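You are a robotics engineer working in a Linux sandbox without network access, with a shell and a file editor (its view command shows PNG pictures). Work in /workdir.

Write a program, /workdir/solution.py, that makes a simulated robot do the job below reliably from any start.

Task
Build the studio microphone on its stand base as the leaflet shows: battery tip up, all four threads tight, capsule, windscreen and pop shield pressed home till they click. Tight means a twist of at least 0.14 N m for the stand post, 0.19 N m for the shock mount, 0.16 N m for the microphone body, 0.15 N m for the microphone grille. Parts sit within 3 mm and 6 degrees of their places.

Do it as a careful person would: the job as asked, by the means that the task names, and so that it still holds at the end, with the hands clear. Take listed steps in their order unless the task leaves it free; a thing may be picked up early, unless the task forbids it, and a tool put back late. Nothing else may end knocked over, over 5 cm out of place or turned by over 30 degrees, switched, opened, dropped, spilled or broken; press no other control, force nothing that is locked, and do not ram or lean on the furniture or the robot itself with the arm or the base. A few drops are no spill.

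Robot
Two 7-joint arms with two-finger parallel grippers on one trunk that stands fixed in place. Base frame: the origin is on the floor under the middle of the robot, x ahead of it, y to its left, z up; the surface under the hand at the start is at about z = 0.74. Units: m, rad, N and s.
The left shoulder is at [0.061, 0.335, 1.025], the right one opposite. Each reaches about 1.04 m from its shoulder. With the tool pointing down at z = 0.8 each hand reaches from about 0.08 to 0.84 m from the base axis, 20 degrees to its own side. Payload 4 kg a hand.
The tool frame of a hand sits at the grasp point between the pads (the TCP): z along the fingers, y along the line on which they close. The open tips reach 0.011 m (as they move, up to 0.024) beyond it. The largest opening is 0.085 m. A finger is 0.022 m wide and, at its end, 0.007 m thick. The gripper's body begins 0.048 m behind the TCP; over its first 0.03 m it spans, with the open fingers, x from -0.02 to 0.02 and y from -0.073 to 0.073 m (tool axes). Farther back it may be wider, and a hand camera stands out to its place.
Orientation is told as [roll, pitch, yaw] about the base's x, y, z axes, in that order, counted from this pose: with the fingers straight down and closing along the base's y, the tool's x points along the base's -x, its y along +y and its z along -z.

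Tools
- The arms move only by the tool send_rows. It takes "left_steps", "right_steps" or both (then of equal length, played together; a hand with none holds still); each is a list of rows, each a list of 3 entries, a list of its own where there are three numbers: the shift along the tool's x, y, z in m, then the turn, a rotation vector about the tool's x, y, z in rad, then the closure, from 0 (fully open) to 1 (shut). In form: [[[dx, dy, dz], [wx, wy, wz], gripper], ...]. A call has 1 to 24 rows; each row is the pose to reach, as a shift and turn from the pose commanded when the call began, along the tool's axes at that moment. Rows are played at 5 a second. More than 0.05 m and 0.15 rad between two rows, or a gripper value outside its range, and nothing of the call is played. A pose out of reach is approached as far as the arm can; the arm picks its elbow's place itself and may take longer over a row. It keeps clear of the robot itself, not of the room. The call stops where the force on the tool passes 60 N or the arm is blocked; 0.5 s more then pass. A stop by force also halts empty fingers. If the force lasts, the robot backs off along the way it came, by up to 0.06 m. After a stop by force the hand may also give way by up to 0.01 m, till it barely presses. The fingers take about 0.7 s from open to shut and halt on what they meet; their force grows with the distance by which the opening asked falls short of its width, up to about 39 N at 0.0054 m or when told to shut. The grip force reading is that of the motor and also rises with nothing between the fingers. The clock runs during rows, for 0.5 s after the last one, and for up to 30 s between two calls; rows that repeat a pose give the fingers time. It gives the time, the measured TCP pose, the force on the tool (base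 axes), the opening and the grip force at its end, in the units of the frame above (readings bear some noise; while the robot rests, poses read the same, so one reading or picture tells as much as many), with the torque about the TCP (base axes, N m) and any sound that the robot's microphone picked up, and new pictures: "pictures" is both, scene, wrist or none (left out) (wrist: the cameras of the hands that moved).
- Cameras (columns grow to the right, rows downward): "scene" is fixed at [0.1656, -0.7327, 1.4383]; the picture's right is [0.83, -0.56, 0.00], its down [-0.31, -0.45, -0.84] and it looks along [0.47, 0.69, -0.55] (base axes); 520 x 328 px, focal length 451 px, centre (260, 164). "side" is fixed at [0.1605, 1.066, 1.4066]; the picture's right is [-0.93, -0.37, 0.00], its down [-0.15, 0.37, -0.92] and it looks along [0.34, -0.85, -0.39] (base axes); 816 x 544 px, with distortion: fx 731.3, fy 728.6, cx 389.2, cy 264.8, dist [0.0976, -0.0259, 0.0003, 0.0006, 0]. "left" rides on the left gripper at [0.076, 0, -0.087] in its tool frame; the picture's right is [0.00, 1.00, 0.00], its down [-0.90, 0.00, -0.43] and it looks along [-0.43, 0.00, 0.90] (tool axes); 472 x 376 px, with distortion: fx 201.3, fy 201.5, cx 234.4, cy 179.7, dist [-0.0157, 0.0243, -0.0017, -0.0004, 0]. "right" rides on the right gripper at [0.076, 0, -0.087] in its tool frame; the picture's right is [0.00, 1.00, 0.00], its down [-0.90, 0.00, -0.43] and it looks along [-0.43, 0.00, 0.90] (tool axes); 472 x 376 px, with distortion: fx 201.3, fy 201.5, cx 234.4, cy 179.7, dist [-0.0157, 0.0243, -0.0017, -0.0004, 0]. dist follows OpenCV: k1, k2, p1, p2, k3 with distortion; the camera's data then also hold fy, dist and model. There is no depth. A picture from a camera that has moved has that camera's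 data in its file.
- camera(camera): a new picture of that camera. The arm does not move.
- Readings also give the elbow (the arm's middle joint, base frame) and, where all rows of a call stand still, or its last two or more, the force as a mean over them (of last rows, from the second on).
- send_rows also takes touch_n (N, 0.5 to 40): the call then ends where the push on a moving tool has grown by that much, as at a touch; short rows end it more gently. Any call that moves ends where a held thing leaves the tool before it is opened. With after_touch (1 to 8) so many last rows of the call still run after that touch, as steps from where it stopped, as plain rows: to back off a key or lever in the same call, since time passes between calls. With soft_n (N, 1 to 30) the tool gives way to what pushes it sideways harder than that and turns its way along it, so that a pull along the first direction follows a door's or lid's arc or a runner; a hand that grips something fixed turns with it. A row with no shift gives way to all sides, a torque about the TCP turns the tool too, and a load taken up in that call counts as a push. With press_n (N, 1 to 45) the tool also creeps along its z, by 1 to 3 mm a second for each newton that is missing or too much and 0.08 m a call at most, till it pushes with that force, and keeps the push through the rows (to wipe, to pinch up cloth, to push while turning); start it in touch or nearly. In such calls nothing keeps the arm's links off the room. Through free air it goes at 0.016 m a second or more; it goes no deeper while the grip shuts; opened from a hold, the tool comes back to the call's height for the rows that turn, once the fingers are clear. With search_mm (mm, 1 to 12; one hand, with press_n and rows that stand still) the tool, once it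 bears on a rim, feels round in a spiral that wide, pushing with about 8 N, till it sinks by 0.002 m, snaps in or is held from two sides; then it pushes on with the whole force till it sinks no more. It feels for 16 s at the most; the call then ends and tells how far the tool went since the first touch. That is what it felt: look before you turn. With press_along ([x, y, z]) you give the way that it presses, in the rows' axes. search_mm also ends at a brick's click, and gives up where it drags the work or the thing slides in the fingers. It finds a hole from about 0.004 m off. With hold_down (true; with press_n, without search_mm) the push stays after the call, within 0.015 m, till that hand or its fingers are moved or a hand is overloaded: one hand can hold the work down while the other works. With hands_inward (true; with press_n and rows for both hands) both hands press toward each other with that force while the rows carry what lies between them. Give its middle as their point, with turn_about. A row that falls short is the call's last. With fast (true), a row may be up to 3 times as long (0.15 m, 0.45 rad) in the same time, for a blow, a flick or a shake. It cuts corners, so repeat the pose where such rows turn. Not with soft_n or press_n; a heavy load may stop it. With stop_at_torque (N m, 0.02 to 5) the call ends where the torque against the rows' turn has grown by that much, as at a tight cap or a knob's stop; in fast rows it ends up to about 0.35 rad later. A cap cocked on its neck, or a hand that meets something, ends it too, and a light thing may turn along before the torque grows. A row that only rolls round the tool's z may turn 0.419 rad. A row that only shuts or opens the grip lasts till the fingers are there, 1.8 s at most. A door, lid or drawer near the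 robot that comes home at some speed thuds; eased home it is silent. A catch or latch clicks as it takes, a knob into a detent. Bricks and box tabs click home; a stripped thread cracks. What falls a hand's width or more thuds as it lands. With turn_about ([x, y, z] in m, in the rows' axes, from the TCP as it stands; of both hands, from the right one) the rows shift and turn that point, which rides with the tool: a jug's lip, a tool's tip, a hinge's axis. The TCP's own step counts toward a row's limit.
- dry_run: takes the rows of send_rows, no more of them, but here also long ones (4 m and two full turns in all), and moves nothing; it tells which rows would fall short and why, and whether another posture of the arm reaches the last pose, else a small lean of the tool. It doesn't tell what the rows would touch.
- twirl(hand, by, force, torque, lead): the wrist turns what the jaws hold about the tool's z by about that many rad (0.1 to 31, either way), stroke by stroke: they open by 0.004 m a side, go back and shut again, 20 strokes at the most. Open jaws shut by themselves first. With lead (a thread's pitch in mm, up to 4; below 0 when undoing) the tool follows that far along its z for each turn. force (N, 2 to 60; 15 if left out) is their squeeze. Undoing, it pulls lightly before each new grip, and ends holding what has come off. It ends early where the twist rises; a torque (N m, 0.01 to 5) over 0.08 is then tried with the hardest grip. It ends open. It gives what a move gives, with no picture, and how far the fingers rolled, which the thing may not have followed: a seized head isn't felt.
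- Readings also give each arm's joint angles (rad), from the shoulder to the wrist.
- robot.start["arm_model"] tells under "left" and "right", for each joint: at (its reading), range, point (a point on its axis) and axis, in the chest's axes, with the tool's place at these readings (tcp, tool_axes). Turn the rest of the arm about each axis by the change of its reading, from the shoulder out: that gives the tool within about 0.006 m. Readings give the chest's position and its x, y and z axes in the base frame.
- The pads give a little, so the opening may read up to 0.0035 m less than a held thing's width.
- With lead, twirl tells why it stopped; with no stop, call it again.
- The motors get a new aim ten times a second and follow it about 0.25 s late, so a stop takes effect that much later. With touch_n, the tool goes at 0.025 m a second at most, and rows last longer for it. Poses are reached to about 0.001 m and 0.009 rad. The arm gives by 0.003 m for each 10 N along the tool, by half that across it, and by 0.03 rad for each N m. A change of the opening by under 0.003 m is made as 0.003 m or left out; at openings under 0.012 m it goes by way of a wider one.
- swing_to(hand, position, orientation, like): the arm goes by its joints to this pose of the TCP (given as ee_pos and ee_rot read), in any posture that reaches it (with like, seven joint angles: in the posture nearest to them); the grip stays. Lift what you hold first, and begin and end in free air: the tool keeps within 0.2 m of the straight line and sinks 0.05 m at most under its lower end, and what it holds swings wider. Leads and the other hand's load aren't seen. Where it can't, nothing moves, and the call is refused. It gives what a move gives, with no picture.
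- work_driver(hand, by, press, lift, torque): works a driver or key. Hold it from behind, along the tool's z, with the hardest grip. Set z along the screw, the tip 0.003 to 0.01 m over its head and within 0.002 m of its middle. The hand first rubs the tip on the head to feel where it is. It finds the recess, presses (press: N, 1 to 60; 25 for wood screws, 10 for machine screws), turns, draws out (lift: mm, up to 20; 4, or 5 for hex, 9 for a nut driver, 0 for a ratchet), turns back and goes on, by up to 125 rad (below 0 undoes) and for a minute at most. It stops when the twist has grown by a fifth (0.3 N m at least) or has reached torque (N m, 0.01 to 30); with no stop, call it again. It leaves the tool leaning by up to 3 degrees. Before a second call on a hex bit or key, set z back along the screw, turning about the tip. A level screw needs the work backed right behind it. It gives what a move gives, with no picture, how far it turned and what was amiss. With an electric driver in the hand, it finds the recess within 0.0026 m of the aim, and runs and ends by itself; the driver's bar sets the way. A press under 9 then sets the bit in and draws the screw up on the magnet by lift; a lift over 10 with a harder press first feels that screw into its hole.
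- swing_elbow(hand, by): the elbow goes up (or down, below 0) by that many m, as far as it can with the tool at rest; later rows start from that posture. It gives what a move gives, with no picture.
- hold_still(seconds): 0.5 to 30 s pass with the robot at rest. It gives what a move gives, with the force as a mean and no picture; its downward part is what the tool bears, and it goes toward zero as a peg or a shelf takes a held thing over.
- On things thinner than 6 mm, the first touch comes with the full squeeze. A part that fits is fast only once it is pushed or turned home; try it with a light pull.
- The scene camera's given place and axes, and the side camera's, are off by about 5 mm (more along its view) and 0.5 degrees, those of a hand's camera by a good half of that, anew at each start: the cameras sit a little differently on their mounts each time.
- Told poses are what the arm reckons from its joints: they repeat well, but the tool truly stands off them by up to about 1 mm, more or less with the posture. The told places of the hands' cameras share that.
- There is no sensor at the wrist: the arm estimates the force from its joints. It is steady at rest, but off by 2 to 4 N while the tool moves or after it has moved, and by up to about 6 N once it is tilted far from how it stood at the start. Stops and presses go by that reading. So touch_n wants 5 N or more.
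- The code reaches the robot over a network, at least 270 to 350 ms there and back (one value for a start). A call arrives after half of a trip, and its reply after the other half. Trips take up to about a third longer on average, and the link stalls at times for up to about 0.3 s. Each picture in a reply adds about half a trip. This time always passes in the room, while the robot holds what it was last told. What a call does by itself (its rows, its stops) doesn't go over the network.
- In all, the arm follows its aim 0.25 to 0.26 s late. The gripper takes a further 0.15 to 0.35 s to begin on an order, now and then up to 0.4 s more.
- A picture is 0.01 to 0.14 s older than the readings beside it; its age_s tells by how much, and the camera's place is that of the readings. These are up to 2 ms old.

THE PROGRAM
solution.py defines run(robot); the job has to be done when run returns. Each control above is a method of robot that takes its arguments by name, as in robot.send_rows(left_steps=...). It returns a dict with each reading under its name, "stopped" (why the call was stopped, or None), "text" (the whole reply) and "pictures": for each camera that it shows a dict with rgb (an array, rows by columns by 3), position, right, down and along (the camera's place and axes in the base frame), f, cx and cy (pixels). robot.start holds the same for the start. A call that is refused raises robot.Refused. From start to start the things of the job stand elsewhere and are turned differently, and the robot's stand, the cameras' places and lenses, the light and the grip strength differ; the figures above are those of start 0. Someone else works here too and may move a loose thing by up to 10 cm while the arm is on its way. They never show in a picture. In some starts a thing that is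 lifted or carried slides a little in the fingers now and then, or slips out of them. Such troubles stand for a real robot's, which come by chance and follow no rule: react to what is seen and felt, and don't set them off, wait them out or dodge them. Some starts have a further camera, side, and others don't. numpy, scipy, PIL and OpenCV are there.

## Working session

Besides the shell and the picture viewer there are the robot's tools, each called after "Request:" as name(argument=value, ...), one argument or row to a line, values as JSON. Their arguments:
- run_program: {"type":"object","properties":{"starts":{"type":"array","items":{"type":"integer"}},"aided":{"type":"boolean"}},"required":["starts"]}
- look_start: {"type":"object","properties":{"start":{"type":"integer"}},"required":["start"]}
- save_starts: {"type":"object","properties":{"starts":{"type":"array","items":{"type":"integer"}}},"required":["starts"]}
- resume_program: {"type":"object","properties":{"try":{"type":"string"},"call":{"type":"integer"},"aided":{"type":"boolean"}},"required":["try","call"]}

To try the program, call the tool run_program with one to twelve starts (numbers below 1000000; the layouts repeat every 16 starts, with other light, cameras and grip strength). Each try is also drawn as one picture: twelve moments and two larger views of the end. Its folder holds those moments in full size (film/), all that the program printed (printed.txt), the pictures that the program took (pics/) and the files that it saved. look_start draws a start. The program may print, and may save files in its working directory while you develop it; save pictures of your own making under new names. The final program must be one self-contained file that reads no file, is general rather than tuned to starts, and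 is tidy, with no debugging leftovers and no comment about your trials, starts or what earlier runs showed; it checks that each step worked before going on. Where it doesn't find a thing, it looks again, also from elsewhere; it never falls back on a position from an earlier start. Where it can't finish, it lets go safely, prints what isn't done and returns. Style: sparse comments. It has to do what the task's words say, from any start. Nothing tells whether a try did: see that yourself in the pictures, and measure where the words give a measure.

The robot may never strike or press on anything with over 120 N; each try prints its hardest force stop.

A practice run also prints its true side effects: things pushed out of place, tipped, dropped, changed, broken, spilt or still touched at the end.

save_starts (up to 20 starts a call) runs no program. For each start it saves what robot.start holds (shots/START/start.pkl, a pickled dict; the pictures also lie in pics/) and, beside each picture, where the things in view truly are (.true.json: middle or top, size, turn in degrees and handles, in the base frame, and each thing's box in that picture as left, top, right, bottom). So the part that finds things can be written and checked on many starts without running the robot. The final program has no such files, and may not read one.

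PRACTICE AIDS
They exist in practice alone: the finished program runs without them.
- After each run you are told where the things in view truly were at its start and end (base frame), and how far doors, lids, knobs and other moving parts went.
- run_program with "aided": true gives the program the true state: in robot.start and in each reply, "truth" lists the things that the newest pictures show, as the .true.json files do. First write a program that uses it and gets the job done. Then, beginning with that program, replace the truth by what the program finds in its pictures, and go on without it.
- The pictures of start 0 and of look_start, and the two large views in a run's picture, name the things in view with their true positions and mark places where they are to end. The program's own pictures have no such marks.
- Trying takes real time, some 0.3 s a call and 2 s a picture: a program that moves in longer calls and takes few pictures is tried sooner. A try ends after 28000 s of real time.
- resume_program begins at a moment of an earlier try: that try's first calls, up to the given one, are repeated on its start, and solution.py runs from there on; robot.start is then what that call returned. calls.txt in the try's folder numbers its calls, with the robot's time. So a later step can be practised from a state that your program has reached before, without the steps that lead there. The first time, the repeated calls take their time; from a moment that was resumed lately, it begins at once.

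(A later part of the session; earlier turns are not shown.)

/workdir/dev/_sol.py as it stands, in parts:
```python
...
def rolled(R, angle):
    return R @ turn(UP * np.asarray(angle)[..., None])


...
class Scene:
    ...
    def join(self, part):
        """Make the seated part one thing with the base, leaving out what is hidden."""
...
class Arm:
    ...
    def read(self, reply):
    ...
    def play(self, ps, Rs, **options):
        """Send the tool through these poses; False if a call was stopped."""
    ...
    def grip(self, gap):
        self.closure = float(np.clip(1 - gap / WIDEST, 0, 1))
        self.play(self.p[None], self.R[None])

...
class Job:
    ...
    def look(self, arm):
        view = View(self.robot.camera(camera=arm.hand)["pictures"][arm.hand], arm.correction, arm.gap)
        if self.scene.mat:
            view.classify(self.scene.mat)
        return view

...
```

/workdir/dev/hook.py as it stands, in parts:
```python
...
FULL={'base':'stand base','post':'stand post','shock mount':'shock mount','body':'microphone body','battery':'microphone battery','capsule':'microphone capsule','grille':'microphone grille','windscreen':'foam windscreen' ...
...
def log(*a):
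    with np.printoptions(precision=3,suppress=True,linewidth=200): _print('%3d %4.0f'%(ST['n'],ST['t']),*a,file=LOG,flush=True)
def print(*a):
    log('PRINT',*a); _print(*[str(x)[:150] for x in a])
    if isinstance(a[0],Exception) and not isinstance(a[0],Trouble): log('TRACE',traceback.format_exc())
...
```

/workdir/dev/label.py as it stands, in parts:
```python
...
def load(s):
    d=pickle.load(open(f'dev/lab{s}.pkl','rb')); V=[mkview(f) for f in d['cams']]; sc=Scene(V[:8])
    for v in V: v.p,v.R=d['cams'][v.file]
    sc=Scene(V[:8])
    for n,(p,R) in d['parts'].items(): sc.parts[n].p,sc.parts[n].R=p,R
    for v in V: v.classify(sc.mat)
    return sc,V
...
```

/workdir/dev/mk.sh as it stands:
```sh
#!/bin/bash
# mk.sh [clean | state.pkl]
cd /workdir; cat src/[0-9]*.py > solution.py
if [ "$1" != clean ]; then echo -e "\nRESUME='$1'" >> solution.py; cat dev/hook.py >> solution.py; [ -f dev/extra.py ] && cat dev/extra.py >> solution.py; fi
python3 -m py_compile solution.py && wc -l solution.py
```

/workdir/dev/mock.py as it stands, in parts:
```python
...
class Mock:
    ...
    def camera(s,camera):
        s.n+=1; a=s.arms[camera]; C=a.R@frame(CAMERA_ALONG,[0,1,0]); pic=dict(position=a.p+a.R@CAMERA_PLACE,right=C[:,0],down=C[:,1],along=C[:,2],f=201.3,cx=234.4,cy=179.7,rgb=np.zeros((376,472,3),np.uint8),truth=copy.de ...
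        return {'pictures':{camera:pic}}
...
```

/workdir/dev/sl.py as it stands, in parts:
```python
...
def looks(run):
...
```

Request:
run_program(
  starts=[4,17,19,20,24,25,28,29,30,34,37,39],
  aided=true,
)

```text
start 4: the program ran to its end; ended at 1706 s after 504 calls; force stops 0; side effects: none; picture: runs/031_start4/film.png
truly, at the start (base frame, m): stand base middle [0.507, 0.076, 0.768], turned 67.0 degrees; microphone battery middle [0.665, 0.13, 0.777], turned -170.0 degrees; stand post middle [0.692, 0.286, 0.763], turned -63.0 degrees; shock mount middle [0.535, 0.274, 0.769], turned 18.0 degrees; microphone body middle [0.662, 0.058, 0.774], turned -100.0 degrees; microphone capsule middle [0.543, -0.181, 0.765], turned -61.0 degrees; microphone grille middle [0.689, -0.14, 0.774], turned 110.0 degrees; foam windscreen middle [0.664, -0.025, 0.779], turned -136.0 degrees; pop shield middle [0.642, 0.299, 0.861], turned -93.0 degrees
truly, at the end (base frame, m): stand base middle [0.373, -0.035, 0.758], turned 39.0 degrees; microphone battery middle [0.373, -0.035, 0.892], turned -165.0 degrees; stand post middle [0.373, -0.035, 0.792], turned 144.0 degrees; shock mount middle [0.373, -0.035, 0.825], turned 24.0 degrees; microphone body middle [0.373, -0.035, 0.864], turned 132.0 degrees; microphone capsule middle [0.373, -0.035, 0.92], turned 83.0 degrees; microphone grille middle [0.373, -0.035, 0.923], turned -76.0 degrees; foam windscreen middle [0.373, -0.035, 0.934], turned -140.0 degrees; pop shield middle [0.406, -0.077, 0.865], turned 38.0 degrees; blue plug middle [0.554, 0.537, 0.747], turned -90.0 degrees; mailer left back ear middle [0.51, -0.55, 0.741], turned to 0.0 degrees (shut 90.0, open 0.0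); mailer left lid wing middle [0.609, -0.564, 0.741], turned to 0.0 degrees (shut 90.0, open 0.0); blue plug middle [0.554, 0.497, 0.747], turned -90.0 degrees; mailer back wall middle [0.511, -0.685, 0.741], turned to -0.0 degrees (shut 90.0, open 0.0); mailer lid middle [0.608, -0.685, 0.741], turned to -0.0 degrees (shut 90.0, open 0.0); yellow patch lead middle [0.659, 0.602, 0.743]
truly, parts that move: mailer left back ear turns from 90 (shut) to 0 (open) degrees: 0 at the start, 0 to 0 on the way, 0 at the end; mailer left lid wing turns from 90 (shut) to 0 (open) degrees: 0 at the start, 0 to 0 on the way, 0 at the end; mailer back wall turns from 90 (shut) to 0 (open) degrees: -0 at the start, -0 to -0 on the way, -0 at the end; mailer lid turns from 90 (shut) to 0 (open) degrees: -0 at the start, -0 to -0 on the way, -0 at the end; mailer left outer wall turns from 90 (shut) to 0 (open) degrees: 0 at the start, 0 to 0 on the way, 0 at the end; mailer left wall top turns from 90 (shut) to 0 (open) degrees: 0 at the start, 0 to 0 on the way, 0 at the end; mailer left inner wall turns from 90 (shut) to 0 (open) degrees: 0 at the start, 0 to 0 on the way, 0 at the end

start 17: the program ran to its end; ended at 2012 s after 636 calls; force stops 0; side effects: none; picture: runs/031_start17/film.png
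truly, at the start (base frame, m): stand base middle [0.439, -0.067, 0.766], turned 90.0 degrees; microphone battery middle [0.634, -0.224, 0.777], turned -107.0 degrees; stand post middle [0.487, -0.21, 0.763], turned -105.0 degrees; shock mount middle [0.656, 0.231, 0.769], turned -46.0 degrees; microphone body middle [0.644, 0.14, 0.774], turned 38.0 degrees; microphone capsule middle [0.59, -0.054, 0.765], turned -100.0 degrees; microphone grille middle [0.611, -0.134, 0.774], turned 131.0 degrees; foam windscreen middle [0.532, -0.301, 0.779], turned -5.0 degrees; pop shield middle [0.576, 0.184, 0.861], turned -91.0 degrees; tuner box middle [0.383, -0.478, 0.749], turned -3.0 degrees
truly, at the end (base frame, m): stand base middle [0.344, -0.101, 0.758], turned 35.0 degrees; microphone battery middle [0.345, -0.101, 0.892], turned -113.0 degrees; stand post middle [0.344, -0.101, 0.792], turned 104.0 degrees; shock mount middle [0.344, -0.101, 0.825], turned -64.0 degrees; microphone body middle [0.344, -0.101, 0.864], turned -40.0 degrees; microphone capsule middle [0.344, -0.101, 0.92], turned 122.0 degrees; microphone grille middle [0.344, -0.101, 0.923], turned 131.0 degrees; foam windscreen middle [0.344, -0.101, 0.934], turned -28.0 degrees; pop shield middle [0.375, -0.144, 0.865], turned 37.0 degrees; patch bay middle [0.536, 0.695, 0.766], turned -90.0 degrees; yellow plug middle [0.489, 0.521, 0.747], turned -90.0 degrees; mailer left lid wing middle [0.559, -0.664, 0.741], turned to 0.0 degrees (shut 90.0, open 0.0); album middle [0.498, -0.505, 0.748], turned -95.0 degrees; mailer left back ear middle [0.46, -0.65, 0.741], turned to 0.0 degrees (shut 90.0, open 0.0); green plug middle [0.662, 0.603, 0.747], turned 0.0 degrees; yellow plug middle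 [0.489, 0.481, 0.747], turned -90.0 degrees
truly, parts that move: mailer left lid wing turns from 90 (shut) to 0 (open) degrees: 0 at the start, 0 to 0 on the way, 0 at the end; mailer left back ear turns from 90 (shut) to 0 (open) degrees: 0 at the start, 0 to 0 on the way, 0 at the end; mailer left wall top turns from 90 (shut) to 0 (open) degrees: 0 at the start, 0 to 0 on the way, 0 at the end; mailer left inner wall turns from 90 (shut) to 0 (open) degrees: 0 at the start, 0 to 0 on the way, 0 at the end; mailer left outer wall turns from 90 (shut) to 0 (open) degrees: 0 at the start, 0 to 0 on the way, 0 at the end; mailer lid turns from 90 (shut) to 0 (open) degrees: -0 at the start, -0 to -0 on the way, -0 at the end
the body slipped out of the fingers

start 19: the program ran to its end; ended at 1647 s after 505 calls; force stops 0; side effects: none; picture: runs/031_start19/film.png
truly, at the start (base frame, m): stand base middle [0.524, -0.137, 0.77], turned 110.0 degrees; microphone battery middle [0.652, -0.279, 0.777], turned -73.0 degrees; stand post middle [0.664, -0.061, 0.763], turned -143.0 degrees; shock mount middle [0.469, 0.095, 0.769], turned 177.0 degrees; microphone body middle [0.668, 0.031, 0.774], turned 67.0 degrees; microphone capsule middle [0.534, -0.382, 0.765], turned -171.0 degrees; microphone grille middle [0.332, -0.364, 0.762], turned -21.0 degrees; foam windscreen middle [0.621, -0.372, 0.779], turned -112.0 degrees; pop shield middle [0.593, 0.082, 0.861], turned -91.0 degrees
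truly, at the end (base frame, m): stand base middle [0.342, -0.04, 0.758], turned 24.0 degrees; microphone battery middle [0.342, -0.04, 0.892], turned -74.0 degrees; stand post middle [0.342, -0.04, 0.792], turned 118.0 degrees; shock mount middle [0.342, -0.04, 0.825], turned -167.0 degrees; microphone body middle [0.342, -0.04, 0.864], turned -158.0 degrees; microphone capsule middle [0.342, -0.04, 0.92], turned 98.0 degrees; microphone grille middle [0.342, -0.04, 0.923], turned -18.0 degrees; foam windscreen middle [0.342, -0.04, 0.934], turned -85.0 degrees; pop shield middle [0.363, -0.089, 0.865], turned 24.0 degrees; patch bay middle [0.536, 0.595, 0.766], turned -90.0 degrees; album middle [0.498, -0.605, 0.748], turned -95.0 degrees; green plug middle [0.662, 0.503, 0.747], turned 0.0 degrees; tuner box middle [0.383, -0.578, 0.749], turned -3.0 degrees; mailer left lid wing middle [0.559, -0.764, 0.741], turned to 0.0 degrees (shut 90.0, open 0.0); mailer left back ear middle [0.46, -0.75, 0.741], turned to 0.0 degrees (shut 90.0, open 0.0); yellow plug middle [0.489, 0.421, 0.747], turned -90.0 degrees
truly, parts that move: mailer left lid wing turns from 90 (shut) to 0 (open) degrees: 0 at the start, 0 to 0 on the way, 0 at the end; mailer left back ear turns from 90 (shut) to 0 (open) degrees: 0 at the start, 0 to 0 on the way, 0 at the end; mailer left inner wall turns from 90 (shut) to 0 (open) degrees: 0 at the start, 0 to 0 on the way, 0 at the end; mailer left wall top turns from 90 (shut) to 0 (open) degrees: 0 at the start, 0 to 0 on the way, 0 at the end; mailer left outer wall turns from 90 (shut) to 0 (open) degrees: 0 at the start, 0 to 0 on the way, 0 at the end; mailer left front ear turns from 90 (shut) to 0 (open) degrees: -0 at the start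, -0 to -0 on the way, -0 at the end
the base slipped out of the fingers

start 20: the program ran to its end; ended at 1764 s after 524 calls; force stops 0; side effects: none; picture: runs/031_start20/film.png
truly, at the start (base frame, m): stand base middle [0.507, 0.076, 0.768], turned 67.0 degrees; microphone battery middle [0.665, 0.13, 0.777], turned -170.0 degrees; stand post middle [0.692, 0.285, 0.763], turned -63.0 degrees; shock mount middle [0.535, 0.274, 0.769], turned 18.0 degrees; microphone body middle [0.662, 0.058, 0.774], turned -100.0 degrees; microphone capsule middle [0.543, -0.182, 0.765], turned -61.0 degrees; microphone grille middle [0.689, -0.141, 0.774], turned 110.0 degrees; foam windscreen middle [0.664, -0.025, 0.779], turned -136.0 degrees; pop shield middle [0.642, 0.298, 0.861], turned -93.0 degrees; tuner box middle [0.433, -0.378, 0.749], turned -3.0 degrees; plectrum tin middle [0.328, -0.38, 0.748], turned -84.0 degrees
truly, at the end (base frame, m): stand base middle [0.375, -0.031, 0.758], turned 37.0 degrees; microphone battery middle [0.375, -0.031, 0.892], turned -169.0 degrees; stand post middle [0.375, -0.031, 0.792], turned 139.0 degrees; shock mount middle [0.375, -0.031, 0.825], turned 25.0 degrees; microphone body middle [0.375, -0.031, 0.864], turned 133.0 degrees; microphone capsule middle [0.375, -0.031, 0.92], turned 77.0 degrees; microphone grille middle [0.375, -0.031, 0.923], turned -79.0 degrees; foam windscreen middle [0.375, -0.031, 0.934], turned -133.0 degrees; pop shield middle [0.407, -0.073, 0.865], turned 41.0 degrees; yellow plug middle [0.539, 0.581, 0.747], turned -90.0 degrees; yellow plug middle [0.539, 0.621, 0.747], turned -90.0 degrees; blue plug middle [0.554, 0.537, 0.747], turned -90.0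 degrees; mailer left back ear middle [0.51, -0.55, 0.741], turned to 0.0 degrees (shut 90.0, open 0.0); blue plug middle [0.554, 0.497, 0.747], turned -90.0 degrees; mailer left lid wing middle [0.609, -0.564, 0.741], turned to 0.0 degrees (shut 90.0, open 0.0); mailer back wall middle [0.511, -0.685, 0.741], turned to -0.0 degrees (shut 90.0, open 0.0)
truly, parts that move: mailer left back ear turns from 90 (shut) to 0 (open) degrees: 0 at the start, 0 to 0 on the way, 0 at the end; mailer left lid wing turns from 90 (shut) to 0 (open) degrees: 0 at the start, 0 to 0 on the way, 0 at the end; mailer back wall turns from 90 (shut) to 0 (open) degrees: -0 at the start, -0 to -0 on the way, -0 at the end; mailer lid turns from 90 (shut) to 0 (open) degrees: -0 at the start, -0 to -0 on the way, -0 at the end; mailer left outer wall turns from 90 (shut) to 0 (open) degrees: 0 at the start, 0 to 0 on the way, 0 at the end; mailer left wall top turns from 90 (shut) to 0 (open) degrees: 0 at the start, 0 to 0 on the way, 0 at the end; mailer left inner wall turns from 90 (shut) to 0 (open) degrees: 0 at the start, 0 to 0 on the way, 0 at the end
the fingers did not close on the shock mount

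start 24: the program ran to its end; ended at 1785 s after 564 calls; force stops 0; side effects: none; picture: runs/031_start24/film.png
truly, at the start (base frame, m): stand base middle [0.506, -0.111, 0.768], turned -11.0 degrees; microphone battery middle [0.503, -0.351, 0.765], turned 132.0 degrees; stand post middle [0.556, 0.05, 0.763], turned -60.0 degrees; shock mount middle [0.509, 0.134, 0.769], turned -43.0 degrees; microphone body middle [0.704, -0.123, 0.774], turned -161.0 degrees; microphone capsule middle [0.59, -0.355, 0.765], turned -118.0 degrees; microphone grille middle [0.616, -0.232, 0.774], turned 170.0 degrees; foam windscreen middle [0.696, -0.33, 0.779], turned 7.0 degrees; pop shield middle [0.616, 0.111, 0.861], turned -87.0 degrees; tuner box middle [0.433, -0.528, 0.749], turned -3.0 degrees; plectrum tin middle [0.328, -0.53, 0.748], turned -84.0 degrees; album middle [0.548, -0.555, 0.748], turned -95.0 degrees
truly, at the end (base frame, m): stand base middle [0.374, -0.035, 0.758], turned 30.0 degrees; microphone battery middle [0.374, -0.035, 0.892], turned 124.0 degrees; stand post middle [0.374, -0.035, 0.792], turned 126.0 degrees; shock mount middle [0.374, -0.035, 0.825], turned -73.0 degrees; microphone body middle [0.374, -0.035, 0.864], turned -142.0 degrees; microphone capsule middle [0.374, -0.035, 0.92], turned -104.0 degrees; microphone grille middle [0.374, -0.035, 0.923], turned 106.0 degrees; foam windscreen middle [0.374, -0.035, 0.934], turned 4.0 degrees; pop shield middle [0.4, -0.081, 0.865], turned 28.0 degrees; patch bay middle [0.586, 0.645, 0.766], turned -90.0 degrees; album middle [0.548, -0.555, 0.748], turned -95.0 degrees; mailer left back ear middle [0.51, -0.7, 0.741], turned to 0.0 degrees (shut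 90.0, open 0.0); tuner box middle [0.433, -0.528, 0.749], turned -3.0 degrees; yellow plug middle [0.539, 0.471, 0.747], turned -90.0 degrees; mailer left inner wall middle [0.413, -0.626, 0.741], turned to 0.0 degrees (shut 90.0, open 0.0); mailer left lid wing middle [0.609, -0.714, 0.741], turned to 0.0 degrees (shut 90.0, open 0.0)
truly, parts that move: mailer left back ear turns from 90 (shut) to 0 (open) degrees: 0 at the start, 0 to 0 on the way, 0 at the end; mailer left inner wall turns from 90 (shut) to 0 (open) degrees: 0 at the start, 0 to 0 on the way, 0 at the end; mailer left lid wing turns from 90 (shut) to 0 (open) degrees: 0 at the start, 0 to 0 on the way, 0 at the end; mailer left wall top turns from 90 (shut) to 0 (open) degrees: 0 at the start, 0 to 0 on the way, 0 at the end; mailer left outer wall turns from 90 (shut) to 0 (open) degrees: 0 at the start, 0 to 0 on the way, 0 at the end
the post slipped out of the fingers
the shock mount slipped out of the fingers

start 25: the program ran to its end; ended at 1924 s after 577 calls; force stops 0; side effects: none; picture: runs/031_start25/film.png
truly, at the start (base frame, m): stand base middle [0.615, -0.172, 0.77], turned 102.0 degrees; microphone battery middle [0.43, -0.393, 0.747], turned 90.0 degrees; stand post middle [0.444, -0.146, 0.758], turned 147.0 degrees; shock mount middle [0.466, 0.059, 0.769], turned -168.0 degrees; microphone body middle [0.651, 0.013, 0.774], turned -19.0 degrees; microphone capsule middle [0.665, -0.32, 0.765], turned -158.0 degrees; microphone grille middle [0.479, -0.337, 0.774], turned -113.0 degrees; foam windscreen middle [0.599, -0.404, 0.779], turned -146.0 degrees; pop shield middle [0.584, 0.085, 0.861], turned -90.0 degrees; leaflet middle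 [0.808, -0.141, 0.885], turned -90.0 degrees; microphone board middle [0.724, -0.142, 0.754], turned -90.0 degrees
truly, at the end (base frame, m): stand base middle [0.332, -0.038, 0.758], turned 23.0 degrees; microphone battery middle [0.332, -0.038, 0.892], turned 91.0 degrees; stand post middle [0.332, -0.038, 0.792], turned 89.0 degrees; shock mount middle [0.332, -0.038, 0.825], turned -163.0 degrees; microphone body middle [0.332, -0.038, 0.864], turned 91.0 degrees; microphone capsule middle [0.332, -0.038, 0.92], turned -77.0 degrees; microphone grille middle [0.332, -0.038, 0.923], turned 85.0 degrees; foam windscreen middle [0.332, -0.038, 0.934], turned -116.0 degrees; pop shield middle [0.353, -0.086, 0.865], turned 26.0 degrees; patch bay middle [0.536, 0.595, 0.766], turned -90.0 degrees; album middle [0.498, -0.605, 0.748], turned -95.0 degrees; green plug middle [0.662, 0.503, 0.747], turned 0.0 degrees; tuner box middle [0.383, -0.578, 0.749], turned -3.0 degrees; mailer left lid wing middle [0.559, -0.764, 0.741], turned to 0.0 degrees (shut 90.0, open 0.0); mailer left back ear middle [0.46, -0.75, 0.741], turned to 0.0 degrees (shut 90.0, open 0.0); yellow plug middle [0.489, 0.421, 0.747], turned -90.0 degrees
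truly, parts that move: mailer left lid wing turns from 90 (shut) to 0 (open) degrees: 0 at the start, 0 to 0 on the way, 0 at the end; mailer left back ear turns from 90 (shut) to 0 (open) degrees: 0 at the start, 0 to 0 on the way, 0 at the end; mailer left inner wall turns from 90 (shut) to 0 (open) degrees: 0 at the start, 0 to 0 on the way, 0 at the end; mailer left wall top turns from 90 (shut) to 0 (open) degrees: 0 at the start, 0 to 0 on the way, 0 at the end; mailer left outer wall turns from 90 (shut) to 0 (open) degrees: 0 at the start, 0 to 0 on the way, 0 at the end

start 28: the program ran to its end; ended at 1765 s after 552 calls; force stops 0; side effects: none; picture: runs/031_start28/film.png
truly, at the start (base frame, m): stand base middle [0.619, 0.064, 0.77], turned 97.0 degrees; microphone battery middle [0.586, -0.187, 0.777], turned 127.0 degrees; stand post middle [0.569, 0.246, 0.763], turned -171.0 degrees; shock mount middle [0.754, 0.153, 0.769], turned -51.0 degrees; microphone body middle [0.755, 0.037, 0.774], turned 64.0 degrees; microphone capsule middle [0.646, -0.168, 0.765], turned 90.0 degrees; microphone grille middle [0.731, -0.066, 0.774], turned -162.0 degrees; foam windscreen middle [0.737, -0.207, 0.779], turned 83.0 degrees; pop shield middle [0.676, 0.278, 0.861], turned -89.0 degrees
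truly, at the end (base frame, m): stand base middle [0.438, -0.032, 0.758], turned 26.0 degrees; microphone battery middle [0.438, -0.032, 0.892], turned 120.0 degrees; stand post middle [0.438, -0.032, 0.792], turned 146.0 degrees; shock mount middle [0.438, -0.032, 0.825], turned -61.0 degrees; microphone body middle [0.438, -0.032, 0.864], turned 109.0 degrees; microphone capsule middle [0.438, -0.032, 0.92], turned 117.0 degrees; microphone grille middle [0.438, -0.032, 0.923], turned -80.0 degrees; foam windscreen middle [0.438, -0.032, 0.934], turned 89.0 degrees; pop shield middle [0.461, -0.079, 0.865], turned 25.0 degrees; yellow plug middle [0.589, 0.571, 0.747], turned -90.0 degrees; mailer left back ear middle [0.56, -0.6, 0.741], turned to 0.0 degrees (shut 90.0, open 0.0); yellow plug middle [0.589, 0.531, 0.747], turned -90.0 degrees; mailer left outer wall middle [0.463, -0.595, 0.741], turned to 0.0 degrees (shut 90.0, open 0.0); mailer left wall top middle [0.463, -0.56, 0.741], turned to 0.0 degrees (shut 90.0, open 0.0); mailer left inner wall middle [0.463, -0.526, 0.741], turned to 0.0 degrees (shut 90.0, open 0.0); patch bay middle [0.636, 0.745, 0.766], turned -90.0 degrees
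truly, parts that move: mailer left back ear turns from 90 (shut) to 0 (open) degrees: 0 at the start, 0 to 0 on the way, 0 at the end; mailer left outer wall turns from 90 (shut) to 0 (open) degrees: 0 at the start, 0 to 0 on the way, 0 at the end; mailer left wall top turns from 90 (shut) to 0 (open) degrees: 0 at the start, 0 to 0 on the way, 0 at the end; mailer left inner wall turns from 90 (shut) to 0 (open) degrees: 0 at the start, 0 to 0 on the way, 0 at the end; mailer left lid wing turns from 90 (shut) to 0 (open) degrees: 0 at the start, 0 to 0 on the way, 0 at the end; mailer back wall turns from 90 (shut) to 0 (open) degrees: -0 at the start, -0 to -0 on the way, -0 at the end
the base did not come up

start 29: the program ran to its end; ended at 1771 s after 543 calls; force stops 0; side effects: none; picture: runs/031_start29/film.png
truly, at the start (base frame, m): stand base middle [0.518, 0.185, 0.767], turned 147.0 degrees; microphone battery middle [0.503, -0.125, 0.777], turned -17.0 degrees; stand post middle [0.69, -0.17, 0.763], turned 36.0 degrees; shock mount middle [0.707, -0.034, 0.769], turned -95.0 degrees; microphone body middle [0.624, -0.012, 0.774], turned 7.0 degrees; microphone capsule middle [0.687, -0.269, 0.765], turned -115.0 degrees; microphone grille middle [0.615, -0.226, 0.78], turned -93.0 degrees; foam windscreen middle [0.526, -0.364, 0.779], turned -109.0 degrees; pop shield middle [0.639, 0.131, 0.861], turned -93.0 degrees; blue plug middle [0.554, 0.347, 0.747], turned -90.0 degrees; blue plug middle [0.554, 0.387, 0.747], turned -90.0 degrees; yellow plug middle [0.539, 0.431, 0.747], turned -90.0 degrees
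truly, at the end (base frame, m): stand base middle [0.38, -0.026, 0.758], turned 30.0 degrees; microphone battery middle [0.38, -0.026, 0.892], turned -27.0 degrees; stand post middle [0.38, -0.026, 0.792], turned 96.0 degrees; shock mount middle [0.38, -0.026, 0.825], turned -120.0 degrees; microphone body middle [0.38, -0.026, 0.864], turned 77.0 degrees; microphone capsule middle [0.38, -0.026, 0.92], turned 122.0 degrees; microphone grille middle [0.38, -0.026, 0.923], turned -97.0 degrees; foam windscreen middle [0.38, -0.026, 0.934], turned -73.0 degrees; pop shield middle [0.406, -0.072, 0.865], turned 32.0 degrees; album middle [0.548, -0.555, 0.748], turned -95.0 degrees; mailer left back ear middle [0.51, -0.7, 0.741], turned to 0.0 degrees (shut 90.0, open 0.0); tuner box middle [0.433, -0.528, 0.749], turned -3.0 degrees; mailer left inner wall middle [0.413, -0.626, 0.741], turned to 0.0 degrees (shut 90.0, open 0.0); mailer left lid wing middle [0.609, -0.714, 0.741], turned to 0.0 degrees (shut 90.0, open 0.0); mailer left wall top middle [0.413, -0.66, 0.741], turned to 0.0 degrees (shut 90.0, open 0.0); mailer left outer wall middle [0.413, -0.695, 0.741], turned to 0.0 degrees (shut 90.0, open 0.0)
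truly, parts that move: mailer left back ear turns from 90 (shut) to 0 (open) degrees: 0 at the start, 0 to 0 on the way, 0 at the end; mailer left inner wall turns from 90 (shut) to 0 (open) degrees: 0 at the start, 0 to 0 on the way, 0 at the end; mailer left lid wing turns from 90 (shut) to 0 (open) degrees: 0 at the start, 0 to 0 on the way, 0 at the end; mailer left wall top turns from 90 (shut) to 0 (open) degrees: 0 at the start, 0 to 0 on the way, 0 at the end; mailer left outer wall turns from 90 (shut) to 0 (open) degrees: 0 at the start, 0 to 0 on the way, 0 at the end

start 30: the program ran to its end; ended at 1907 s after 576 calls; force stops 0; side effects: none; picture: runs/031_start30/film.png
truly, at the start (base frame, m): stand base middle [0.685, -0.068, 0.77], turned 176.0 degrees; microphone battery middle [0.57, -0.305, 0.777], turned -24.0 degrees; stand post middle [0.709, 0.066, 0.763], turned -136.0 degrees; shock mount middle [0.717, 0.216, 0.769], turned 85.0 degrees; microphone body middle [0.573, 0.158, 0.774], turned 0.0 degrees; microphone capsule middle [0.569, -0.231, 0.765], turned -180.0 degrees; microphone grille middle [0.644, -0.245, 0.774], turned 154.0 degrees; foam windscreen middle [0.694, -0.314, 0.779], turned 86.0 degrees; pop shield middle [0.653, 0.165, 0.861], turned -85.0 degrees
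truly, at the end (base frame, m): stand base middle [0.441, -0.039, 0.758], turned 26.0 degrees; microphone battery middle [0.44, -0.039, 0.892], turned 0.0 degrees; stand post middle [0.441, -0.039, 0.792], turned 118.0 degrees; shock mount middle [0.441, -0.039, 0.825], turned 108.0 degrees; microphone body middle [0.441, -0.039, 0.864], turned 78.0 degrees; microphone capsule middle [0.441, -0.039, 0.92], turned 110.0 degrees; microphone grille middle [0.441, -0.039, 0.923], turned -95.0 degrees; foam windscreen middle [0.441, -0.039, 0.934], turned 120.0 degrees; pop shield middle [0.464, -0.087, 0.865], turned 28.0 degrees; patch bay middle [0.636, 0.695, 0.766], turned -90.0 degrees; mailer left back ear middle [0.56, -0.65, 0.741], turned to 0.0 degrees (shut 90.0, open 0.0); yellow plug middle [0.589, 0.521, 0.747], turned -90.0 degrees; mailer left wall top middle [0.463, -0.61, 0.741], turned to 0.0 degrees (shut 90.0, open 0.0); mailer left inner wall middle [0.463, -0.576, 0.741], turned to 0.0 degrees (shut 90.0, open 0.0); album middle [0.598, -0.505, 0.748], turned -95.0 degrees; mailer left outer wall middle [0.463, -0.645, 0.741], turned to 0.0 degrees (shut 90.0, open 0.0)
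truly, parts that move: mailer left back ear turns from 90 (shut) to 0 (open) degrees: 0 at the start, 0 to 0 on the way, 0 at the end; mailer left wall top turns from 90 (shut) to 0 (open) degrees: 0 at the start, 0 to 0 on the way, 0 at the end; mailer left inner wall turns from 90 (shut) to 0 (open) degrees: 0 at the start, 0 to 0 on the way, 0 at the end; mailer left outer wall turns from 90 (shut) to 0 (open) degrees: 0 at the start, 0 to 0 on the way, 0 at the end; mailer left lid wing turns from 90 (shut) to 0 (open) degrees: 0 at the start, 0 to 0 on the way, 0 at the end; mailer left front ear turns from 90 (shut) to 0 (open) degrees: -0 at the start, -0 to -0 on the way, -0 at the end; mailer lid turns from 90 (shut) to 0 (open) degrees: -0 at the start, -0 to -0 on the way, -0 at the end; mailer front wall turns from 90 (shut) to 0 (open) degrees: 0 at the start, 0 to 0 on the way, 0 at the end
the body slipped out of the fingers

start 34: the program ran to its end; ended at 1896 s after 578 calls; force stops 0; side effects: none; picture: runs/031_start34/film.png
truly, at the start (base frame, m): stand base middle [0.635, -0.015, 0.77], turned -90.0 degrees; microphone battery middle [0.761, -0.122, 0.777], turned -109.0 degrees; stand post middle [0.736, 0.133, 0.763], turned -93.0 degrees; shock mount middle [0.571, 0.149, 0.769], turned -117.0 degrees; microphone body middle [0.756, 0.207, 0.774], turned -149.0 degrees; microphone capsule middle [0.74, -0.258, 0.765], turned -145.0 degrees; microphone grille middle [0.677, -0.126, 0.774], turned -56.0 degrees; foam windscreen middle [0.556, -0.292, 0.776], turned -7.0 degrees; pop shield middle [0.673, 0.213, 0.861], turned -90.0 degrees; blue plug middle [0.604, 0.397, 0.747], turned -90.0 degrees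; blue plug middle [0.604, 0.437, 0.747], turned -90.0 degrees; yellow plug middle [0.589, 0.481, 0.747], turned -90.0 degrees; yellow plug middle [0.589, 0.521, 0.747], turned -90.0 degrees
truly, at the end (base frame, m): stand base middle [0.426, -0.036, 0.758], turned 20.0 degrees; microphone battery middle [0.426, -0.036, 0.892], turned -78.0 degrees; stand post middle [0.426, -0.036, 0.792], turned 110.0 degrees; shock mount middle [0.426, -0.036, 0.825], turned -135.0 degrees; microphone body middle [0.426, -0.036, 0.864], turned 155.0 degrees; microphone capsule middle [0.426, -0.036, 0.92], turned 155.0 degrees; microphone grille middle [0.426, -0.036, 0.923], turned 131.0 degrees; foam windscreen middle [0.426, -0.036, 0.934], turned -18.0 degrees; pop shield middle [0.444, -0.085, 0.865], turned 21.0 degrees; patch bay middle [0.636, 0.695, 0.766], turned -90.0 degrees; mailer left back ear middle [0.56, -0.65, 0.741], turned to 0.0 degrees (shut 90.0, open 0.0); yellow plug middle [0.589, 0.521, 0.747], turned -90.0 degrees; mailer left wall top middle [0.463, -0.61, 0.741], turned to 0.0 degrees (shut 90.0, open 0.0); mailer left inner wall middle [0.463, -0.576, 0.741], turned to 0.0 degrees (shut 90.0, open 0.0); mailer left outer wall middle [0.463, -0.645, 0.741], turned to 0.0 degrees (shut 90.0, open 0.0); album middle [0.598, -0.505, 0.748], turned -95.0 degrees
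truly, parts that move: mailer left back ear turns from 90 (shut) to 0 (open) degrees: 0 at the start, 0 to 0 on the way, 0 at the end; mailer left wall top turns from 90 (shut) to 0 (open) degrees: 0 at the start, 0 to 0 on the way, 0 at the end; mailer left inner wall turns from 90 (shut) to 0 (open) degrees: 0 at the start, 0 to 0 on the way, 0 at the end; mailer left outer wall turns from 90 (shut) to 0 (open) degrees: 0 at the start, 0 to 0 on the way, 0 at the end; mailer left lid wing turns from 90 (shut) to 0 (open) degrees: 0 at the start, 0 to 0 on the way, 0 at the end
the pop shield did not click home

start 37: the program ran to its end; ended at 1679 s after 508 calls; force stops 0; side effects: none; picture: runs/031_start37/film.png
truly, at the start (base frame, m): stand base middle [0.534, 0.026, 0.77], turned -90.0 degrees; microphone battery middle [0.482, -0.174, 0.777], turned 98.0 degrees; stand post middle [0.45, 0.295, 0.763], turned -114.0 degrees; shock mount middle [0.51, 0.289, 0.769], turned -91.0 degrees; microphone body middle [0.642, 0.21, 0.774], turned 36.0 degrees; microphone capsule middle [0.406, -0.135, 0.753], turned -148.0 degrees; microphone grille middle [0.466, -0.309, 0.768], turned -93.0 degrees; foam windscreen middle [0.603, -0.111, 0.779], turned 18.0 degrees; pop shield middle [0.571, 0.254, 0.861], turned -90.0 degrees
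truly, at the end (base frame, m): stand base middle [0.326, 0.001, 0.758], turned 28.0 degrees; microphone battery middle [0.326, 0.001, 0.892], turned 92.0 degrees; stand post middle [0.326, 0.001, 0.792], turned 102.0 degrees; shock mount middle [0.326, 0.001, 0.825], turned -108.0 degrees; microphone body middle [0.326, 0.001, 0.864], turned -127.0 degrees; microphone capsule middle [0.326, 0.001, 0.92], turned -85.0 degrees; microphone grille middle [0.326, 0.001, 0.923], turned 102.0 degrees; foam windscreen middle [0.326, 0.001, 0.934], turned 17.0 degrees; pop shield middle [0.351, -0.046, 0.865], turned 27.0 degrees; yellow plug middle [0.489, 0.581, 0.747], turned -90.0 degrees; yellow plug middle [0.489, 0.621, 0.747], turned -90.0 degrees; blue plug middle [0.504, 0.537, 0.747], turned -90.0 degrees; mailer left lid wing middle [0.559, -0.564, 0.741], turned to 0.0 degrees (shut 90.0, open 0.0); yellow patch lead middle [0.609, 0.602, 0.743]; mailer lid middle [0.558, -0.685, 0.741], turned to -0.0 degrees (shut 90.0, open 0.0); blue plug middle [0.504, 0.497, 0.747], turned -90.0 degrees
truly, parts that move: mailer left lid wing turns from 90 (shut) to 0 (open) degrees: 0 at the start, 0 to 0 on the way, 0 at the end; mailer lid turns from 90 (shut) to 0 (open) degrees: -0 at the start, -0 to -0 on the way, -0 at the end; mailer left back ear turns from 90 (shut) to 0 (open) degrees: 0 at the start, 0 to 0 on the way, 0 at the end; mailer back wall turns from 90 (shut) to 0 (open) degrees: -0 at the start, -0 to -0 on the way, -0 at the end; mailer tuck flap turns from 90 (shut) to 0 (open) degrees: -0 at the start, -0 to -0 on the way, -0 at the end; mailer left outer wall turns from 90 (shut) to 0 (open) degrees: 0 at the start, 0 to 0 on the way, 0 at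 the end; mailer left inner wall turns from 90 (shut) to 0 (open) degrees: 0 at the start, 0 to 0 on the way, 0 at the end; mailer left wall top turns from 90 (shut) to 0 (open) degrees: 0 at the start, 0 to 0 on the way, 0 at the end

start 39: the program ran to its end; ended at 1744 s after 512 calls; force stops 0; side effects: none; picture: runs/031_start39/film.png
truly, at the start (base frame, m): stand base middle [0.579, -0.103, 0.768], turned -4.0 degrees; microphone battery middle [0.753, 0.016, 0.777], turned 77.0 degrees; stand post middle [0.629, -0.261, 0.763], turned 99.0 degrees; shock mount middle [0.584, 0.136, 0.769], turned 48.0 degrees; microphone body middle [0.768, -0.178, 0.774], turned -150.0 degrees; microphone capsule middle [0.793, -0.052, 0.765], turned 1.0 degrees; microphone grille middle [0.494, -0.459, 0.762], turned 63.0 degrees; foam windscreen middle [0.751, -0.321, 0.779], turned -134.0 degrees; pop shield middle [0.695, 0.119, 0.861], turned -90.0 degrees; tuner box middle [0.483, -0.578, 0.749], turned -3.0 degrees
truly, at the end (base frame, m): stand base middle [0.466, -0.118, 0.758], turned 41.0 degrees; microphone battery middle [0.466, -0.118, 0.892], turned 76.0 degrees; stand post middle [0.466, -0.118, 0.792], turned 146.0 degrees; shock mount middle [0.466, -0.118, 0.825], turned 47.0 degrees; microphone body middle [0.466, -0.118, 0.864], turned -73.0 degrees; microphone capsule middle [0.466, -0.118, 0.92], turned -43.0 degrees; microphone grille middle [0.466, -0.118, 0.923], turned -2.0 degrees; foam windscreen middle [0.466, -0.118, 0.934], turned -134.0 degrees; pop shield middle [0.501, -0.158, 0.865], turned 44.0 degrees; patch bay middle [0.636, 0.595, 0.766], turned -90.0 degrees; tuner box middle [0.483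, -0.578, 0.749], turned -3.0 degrees; album middle [0.598, -0.605, 0.748], turned -95.0 degrees; mailer left inner wall middle [0.463, -0.676, 0.741], turned to 0.0 degrees (shut 90.0, open 0.0); mailer left wall top middle [0.463, -0.71, 0.741], turned to 0.0 degrees (shut 90.0, open 0.0); plectrum tin middle [0.378, -0.58, 0.748], turned -84.0 degrees; mailer left back ear middle [0.56, -0.75, 0.741], turned to 0.0 degrees (shut 90.0, open 0.0)
truly, parts that move: mailer left inner wall turns from 90 (shut) to 0 (open) degrees: 0 at the start, 0 to 0 on the way, 0 at the end; mailer left wall top turns from 90 (shut) to 0 (open) degrees: 0 at the start, 0 to 0 on the way, 0 at the end; mailer left back ear turns from 90 (shut) to 0 (open) degrees: 0 at the start, 0 to 0 on the way, 0 at the end; mailer left outer wall turns from 90 (shut) to 0 (open) degrees: 0 at the start, 0 to 0 on the way, 0 at the end
```

```bash
cd /workdir/runs; grep -c TRACE 031*/log.txt | grep -v ':0'; echo 20; grep -B8 -A8 "did not close" 031_start20/log.txt | cut -c1-200; echo 28; grep -B6 -A12 "did not come up" 031_start28/log.txt | cut -c1-220; echo 34; grep -A60 "step pop" 031_start34/log.txt | cut -c1-220
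```

```text
20
142  479     twirl 6.2 the twist at the wrist rose to the torque asked for [0.03, 0.05, 0.15] []
148  491     touch at +6.5 F [-0.9  1.9  2.2]
150  495 felt (-0.5)
150  495 == step shock mount
155  507 tower at (375.7 -29.5 758.0) tilt 0 err (-0.3 1.5 0.0) dtilt 0 dyaw -0.4
160  528 review 1 shock mount at (533.5 274.2 769.1) tilt 0 err (-1.5 0.2 0.1) dtilt 0 q 3.1 
162  534 review 2 shock mount at (533.5 274.7 769.1) tilt 0 err (-1.5 0.7 0.1) dtilt 0 q 3.0 
163  539 pick shock mount l S a0 lean 0 m12 w54
169  550 PRINT the fingers did not close on the shock mount
175  567 review 1 shock mount at (585.5 268.4 769.1) tilt 0 err (-0.5 -0.6 0.1) dtilt 0 q 3.0 
179  585 review 2 shock mount at (585.5 268.4 769.1) tilt 0 err (-0.5 -0.6 0.1) dtilt 0 q 2.9 
180  589 pick shock mount r S a30 lean 30 m12 w54
189  608     touch at +9.1 F [0.4 1.3 1.2]
192  613 set shock mount (559.9 116.7 752.0)
194  621 review 1 shock mount at (561.2 117.2 769.0) tilt 0 err (1.2 0.2 0.0) dtilt 0 q 2.9 
196  627 review 2 shock mount at (561.2 117.9 769.0) tilt 0 err (1.2 0.9 0.0) dtilt 0 q 2.9 
197  632 pick shock mount r F a0 lean 0 m12 w54
28
  0    0 survey for: ['base', 'post', 'shock mount', 'body', 'battery', 'capsule', 'grille', 'windscreen', 'pop shield']
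 22   63 review 1 base at (620.3 60.0 770.7) tilt 1 err (1.3 -4.0 0.7) dtilt 1 dyaw -1.1 q 3.6 
 24   67 review 2 base at (620.3 59.5 771.0) tilt 1 err (1.3 -4.5 1.0) dtilt 1 dyaw -1.1 q 3.6 
 25   70 pick base r S a0 lean 1 m12 w26
 30   81     gap 25.5 F [3.9 8.2 0.9]
 31   83     send_rows ['stopped in row 5 (right hand): the arm was blocked']
 31   83 PRINT the base did not come up
 34   93     touch at +11.0 F [  0.5  -1.1 -13.2]
 37   99 set base (436.1 -33.0 740.0)
 40  104 review 1 base at (434.6 -33.5 758.0) tilt 0 err (-4.4 -5.5 0.0) dtilt 0 dyaw 1.1 q 3.5 
 44  118 review 2 base at (435.6 -28.5 758.0) tilt 0 err (-3.4 -0.5 0.0) dtilt 0 dyaw -1.7 q 3.3 
 45  121 pick base r S a0 lean 0 m12 w26
 54  141     touch at +9.0 F [  1.5  -0.6 -13.2]
 57  147 set base (436.1 -33.0 740.0)
 75  191 calib left (-2.4 -0.1 -1.5 -0.0 1.8 -1.3) at (439.0 -32.6 758.0) tilt 0 err (-0.0 0.4 0.0) dtilt 0 dyaw -0.8
 91  231 calib right (-3.4 1.8 3.5 1.9 -2.5 0.6) at (439.0 -33.4 758.0) tilt 0 err (-0.0 -0.4 0.0) dtilt 0 dyaw -1.2
 97  247 tower at (438.8 -33.4 758.0) tilt 0 err (-0.2 -0.4 0.0) dtilt 0 dyaw 1.7
100  260 review 1 post at (567.8 244.6 763.0) tilt 90 err (-1.2 -1.4 0.0) dtilt -0 q 2.0 
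102  264 review 2 post at (567.8 245.6 763.0) tilt 90 err (-1.2 -0.4 0.0) dtilt -0 q 2.2 
34
499 1681 == step pop shield
504 1695 tower at (425.3 -34.4 758.0) tilt 0 err (-0.7 1.6 0.0) dtilt 0 dyaw 2.7
506 1700 review 1 pop shield at (676.1 215.7 861.0) tilt 1 err (5.1 2.7 -0.0) dtilt -3 q 2.1 
508 1704 review 2 pop shield at (676.2 215.5 861.0) tilt 1 err (5.2 2.5 -0.0) dtilt -3 q 1.8 
509 1707 pick pop shield r F a45 lean 46 m12 w18
520 1736 hold  (-5.4 9.9 8.8) dtilt -7
525 1746     touch at +30.0 F [-1.8 -1.1  0.4]
526 1751     send_rows ['the right tool went since the first touch: [-0.0023, -0.0029, -0.006]', 'stopped in row 2 (right hand): it sank and bears again, or is held from two sides']
526 1751     press 9 (446.9 -94.8 829.2) [-0.7  0.8 -3.2]
526 1751 feel_in False (2.1 -4.2 20.0)
532 1762     touch at +30.1 F [-1.6 -0.9 -0.7]
533 1771     send_rows ['the right tool went since the first touch: [-0.0047, 0.0011, -0.0087]', 'stopped in row 2 (right hand): it sank and bears again, or is held from two sides']
533 1771     press 9 (446.9 -94.1 826.3) [0.4 0.4 0. ]
533 1771 feel_in False (-2.6 -3.9 17.1)
539 1782     touch at +30.0 F [-1.9 -1.5 -0.5]
540 1788     send_rows ['the right tool went since the first touch: [-0.0024, 0.0047, -0.0183]', 'stopped in row 2 (right hand): it sank and bears again, or is held from two sides']
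540 1788     press 9 (446.4 -82.9 816.9) [-0.4  0.   0.5]
540 1788 feel_in True (-5.1 -0.0 7.7)
541 1791     press 30 (446.7 -83.1 816.7) [-3.3 -4.7 29.7]
542 1794 PRINT the pop shield did not click home
546 1810     touch at +6.9 F [-0.8 -0.6  0. ]
549 1815 set pop shield (574.1 90.3 771.0)
549 1815 == step pop shield
554 1829 tower at (425.3 -34.6 758.0) tilt 0 err (-0.7 1.4 0.0) dtilt 0 dyaw 0.6
556 1834 review 1 pop shield at (600.3 -3.8 758.0) tilt 90 err (1.3 0.2 1.0) dtilt -1 q 2.6 
558 1838 review 2 pop shield at (598.3 -3.3 758.0) tilt 90 err (-0.7 0.7 1.0) dtilt -1 q 3.0 
559 1842 pick pop shield r F a68 lean 22 m12 w18
567 1864 hold  (2.4 -5.1 -0.5) dtilt -5
572 1875     touch at +21.3 F [-1.3 -0.2 -2.4]
573 1882     send_rows ['the right tool went since the first touch: [0.0012, 0.0004, -0.0179]', 'stopped in row 2 (right hand): it sank and bears again, or is held from two sides']
573 1882     press 9 (453.0 -107.0 802.3) [-1.6 -1.6 -0.9]
573 1882 feel_in True (0.7 1.1 -0.7)
574 1885     send_rows ['heard: snap']
574 1885     press 30 (452.7 -107.5 800.2) [-4.5 -9.4 30.3]
578 1896 end real 1509 cpu 198
```

```bash
cd /workdir; cat > dev/extra.py <<'E'

_screw=Job.screw
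def _test(s,arm,part):
    r=_screw(s,arm,part)
    arm.grip(0); arm.read(s.robot.hold_still(seconds=1)); p0,R0=arm.p,arm.R; t0=arm.torque[2]; out=[]
    s.look(arm); y0={n:t['yaw'] for n,t in TRUTH.items() if n in FULL.values()}
    for k in range(1,11):
        arm.play(np.tile(arm.p,(3,1)),np.tile(rolled(arm.R,-.012),(3,1,1)))
        out.append('%.0f:%.2f'%(1e3*Rotation.from_matrix(R0.T@arm.R).as_rotvec()[2],arm.torque[2]-t0))
    s.look(arm); log('BREAK',part.name,r,'t0 %.2f'%t0,' '.join(out),{n[-5:]:round(t['yaw']-y0[n],1) for n,t in TRUTH.items() if n in y0 and abs(t['yaw']-y0[n])>.2})
    return _screw(s,arm,part)
Job.screw=_test
_run2=run
def run(robot):
    _run2(robot)
    for c in ('scene',):
        for t in robot.camera(camera=c).get('truth') or []:
            if t['name'] in FULL.values(): log('END',{k:v for k,v in t.items() if k in('name','centre','tilt','yaw','size')})
E
dev/mk.sh; python3 - <<'E'
import pickle
f=open('/workdir/runs/031_start34/looks.pkl','rb'); L=[]
while True:
    try: L.append(pickle.load(f))
    except EOFError: break
print(L[-1]['truth']['pop shield']); print(L[-1]['truth']['stand base'])
E
```

```text
1727 solution.py
{'name': 'pop shield', 'centre': [0.459, -0.127, 0.903], 'size': [0.08, 0.012, 0.218], 'yaw': 21.0, 'tilt': 5, 'foot_top_z': [0.794, 1.012]}
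{'name': 'stand base', 'centre': [0.426, -0.036, 0.758], 'size': [0.14, 0.14, 0.036], 'yaw': 20.0, 'tilt': 0, 'foot_top_z': [0.74, 0.776]}
```

Request:
run_program(
  starts=[25,37],
  aided=true,
)

```text
start 25: the program ran to its end; ended at 2200 s after 719 calls; force stops 0; side effects: none; picture: runs/032_start25/film.png
truly, at the start (base frame, m): stand base middle [0.615, -0.172, 0.77], turned 102.0 degrees; microphone battery middle [0.43, -0.393, 0.747], turned 90.0 degrees; stand post middle [0.444, -0.146, 0.758], turned 147.0 degrees; shock mount middle [0.466, 0.059, 0.769], turned -168.0 degrees; microphone body middle [0.651, 0.013, 0.774], turned -19.0 degrees; microphone capsule middle [0.665, -0.32, 0.765], turned -158.0 degrees; microphone grille middle [0.479, -0.337, 0.774], turned -113.0 degrees; foam windscreen middle [0.599, -0.404, 0.779], turned -146.0 degrees; pop shield middle [0.584, 0.085, 0.861], turned -90.0 degrees; leaflet middle [0.808, -0.141, 0.885], turned -90.0 degrees; microphone board middle [0.724, -0.142, 0.754], turned -90.0 degrees
truly, at the end (base frame, m): stand base middle [0.336, -0.045, 0.758], turned 17.0 degrees; microphone battery middle [0.335, -0.045, 0.892], turned 97.0 degrees; stand post middle [0.336, -0.045, 0.792], turned 82.0 degrees; shock mount middle [0.336, -0.045, 0.825], turned 179.0 degrees; microphone body middle [0.336, -0.045, 0.864], turned 90.0 degrees; microphone capsule middle [0.336, -0.045, 0.92], turned -75.0 degrees; microphone grille middle [0.336, -0.045, 0.923], turned 93.0 degrees; foam windscreen middle [0.336, -0.045, 0.934], turned -147.0 degrees; pop shield middle [0.351, -0.096, 0.865], turned 18.0 degrees; patch bay middle [0.536, 0.595, 0.766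], turned -90.0 degrees; album middle [0.498, -0.605, 0.748], turned -95.0 degrees; green plug middle [0.662, 0.503, 0.747], turned 0.0 degrees; tuner box middle [0.383, -0.578, 0.749], turned -3.0 degrees; mailer left lid wing middle [0.559, -0.764, 0.741], turned to 0.0 degrees (shut 90.0, open 0.0); mailer left back ear middle [0.46, -0.75, 0.741], turned to 0.0 degrees (shut 90.0, open 0.0); yellow plug middle [0.489, 0.421, 0.747], turned -90.0 degrees
truly, parts that move: mailer left lid wing turns from 90 (shut) to 0 (open) degrees: 0 at the start, 0 to 0 on the way, 0 at the end; mailer left back ear turns from 90 (shut) to 0 (open) degrees: 0 at the start, 0 to 0 on the way, 0 at the end; mailer left inner wall turns from 90 (shut) to 0 (open) degrees: 0 at the start, 0 to 0 on the way, 0 at the end; mailer left wall top turns from 90 (shut) to 0 (open) degrees: 0 at the start, 0 to 0 on the way, 0 at the end; mailer left outer wall turns from 90 (shut) to 0 (open) degrees: 0 at the start, 0 to 0 on the way, 0 at the end
the fingers did not close on the capsule
the windscreen slipped out of the fingers
the pop shield is out of the hands' reach

start 37: the program ran to its end; ended at 1778 s after 557 calls; force stops 0; side effects: none; picture: runs/032_start37/film.png
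truly, at the start (base frame, m): stand base middle [0.534, 0.026, 0.77], turned -90.0 degrees; microphone battery middle [0.482, -0.174, 0.777], turned 98.0 degrees; stand post middle [0.45, 0.295, 0.763], turned -114.0 degrees; shock mount middle [0.51, 0.289, 0.769], turned -91.0 degrees; microphone body middle [0.642, 0.21, 0.774], turned 36.0 degrees; microphone capsule middle [0.406, -0.135, 0.753], turned -148.0 degrees; microphone grille middle [0.466, -0.309, 0.768], turned -93.0 degrees; foam windscreen middle [0.603, -0.111, 0.779], turned 18.0 degrees; pop shield middle [0.571, 0.254, 0.861], turned -90.0 degrees
truly, at the end (base frame, m): stand base middle [0.327, -0.002, 0.758], turned 25.0 degrees; microphone battery middle [0.327, -0.002, 0.892], turned 91.0 degrees; stand post middle [0.327, -0.002, 0.792], turned 122.0 degrees; shock mount middle [0.327, -0.002, 0.825], turned -110.0 degrees; microphone body middle [0.327, -0.002, 0.864], turned -132.0 degrees; microphone capsule middle [0.327, -0.002, 0.92], turned -86.0 degrees; microphone grille middle [0.327, -0.002, 0.923], turned 101.0 degrees; foam windscreen middle [0.327, -0.002, 0.934], turned 48.0 degrees; pop shield middle [0.35, -0.05, 0.865], turned 25.0 degrees; yellow plug middle [0.489, 0.581, 0.747], turned -90.0 degrees; yellow plug middle [0.489, 0.621, 0.747], turned -90.0 degrees; blue plug middle [0.504, 0.537, 0.747], turned -90.0 degrees; mailer left lid wing middle [0.559, -0.564, 0.741], turned to 0.0 degrees (shut 90.0, open 0.0); yellow patch lead middle [0.609, 0.602, 0.743]; mailer lid middle [0.558, -0.685, 0.741], turned to -0.0 degrees (shut 90.0, open 0.0); blue plug middle [0.504, 0.497, 0.747], turned -90.0 degrees
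truly, parts that move: mailer left lid wing turns from 90 (shut) to 0 (open) degrees: 0 at the start, 0 to 0 on the way, 0 at the end; mailer lid turns from 90 (shut) to 0 (open) degrees: -0 at the start, -0 to -0 on the way, -0 at the end; mailer left back ear turns from 90 (shut) to 0 (open) degrees: 0 at the start, 0 to 0 on the way, 0 at the end; mailer back wall turns from 90 (shut) to 0 (open) degrees: -0 at the start, -0 to -0 on the way, -0 at the end; mailer tuck flap turns from 90 (shut) to 0 (open) degrees: -0 at the start, -0 to -0 on the way, -0 at the end; mailer left outer wall turns from 90 (shut) to 0 (open) degrees: 0 at the start, 0 to 0 on the way, 0 at the end; mailer left inner wall turns from 90 (shut) to 0 (open) degrees: 0 at the start, 0 to 0 on the way, 0 at the end; mailer left wall top turns from 90 (shut) to 0 (open) degrees: 0 at the start, 0 to 0 on the way, 0 at the end
the hand met something near the post
```

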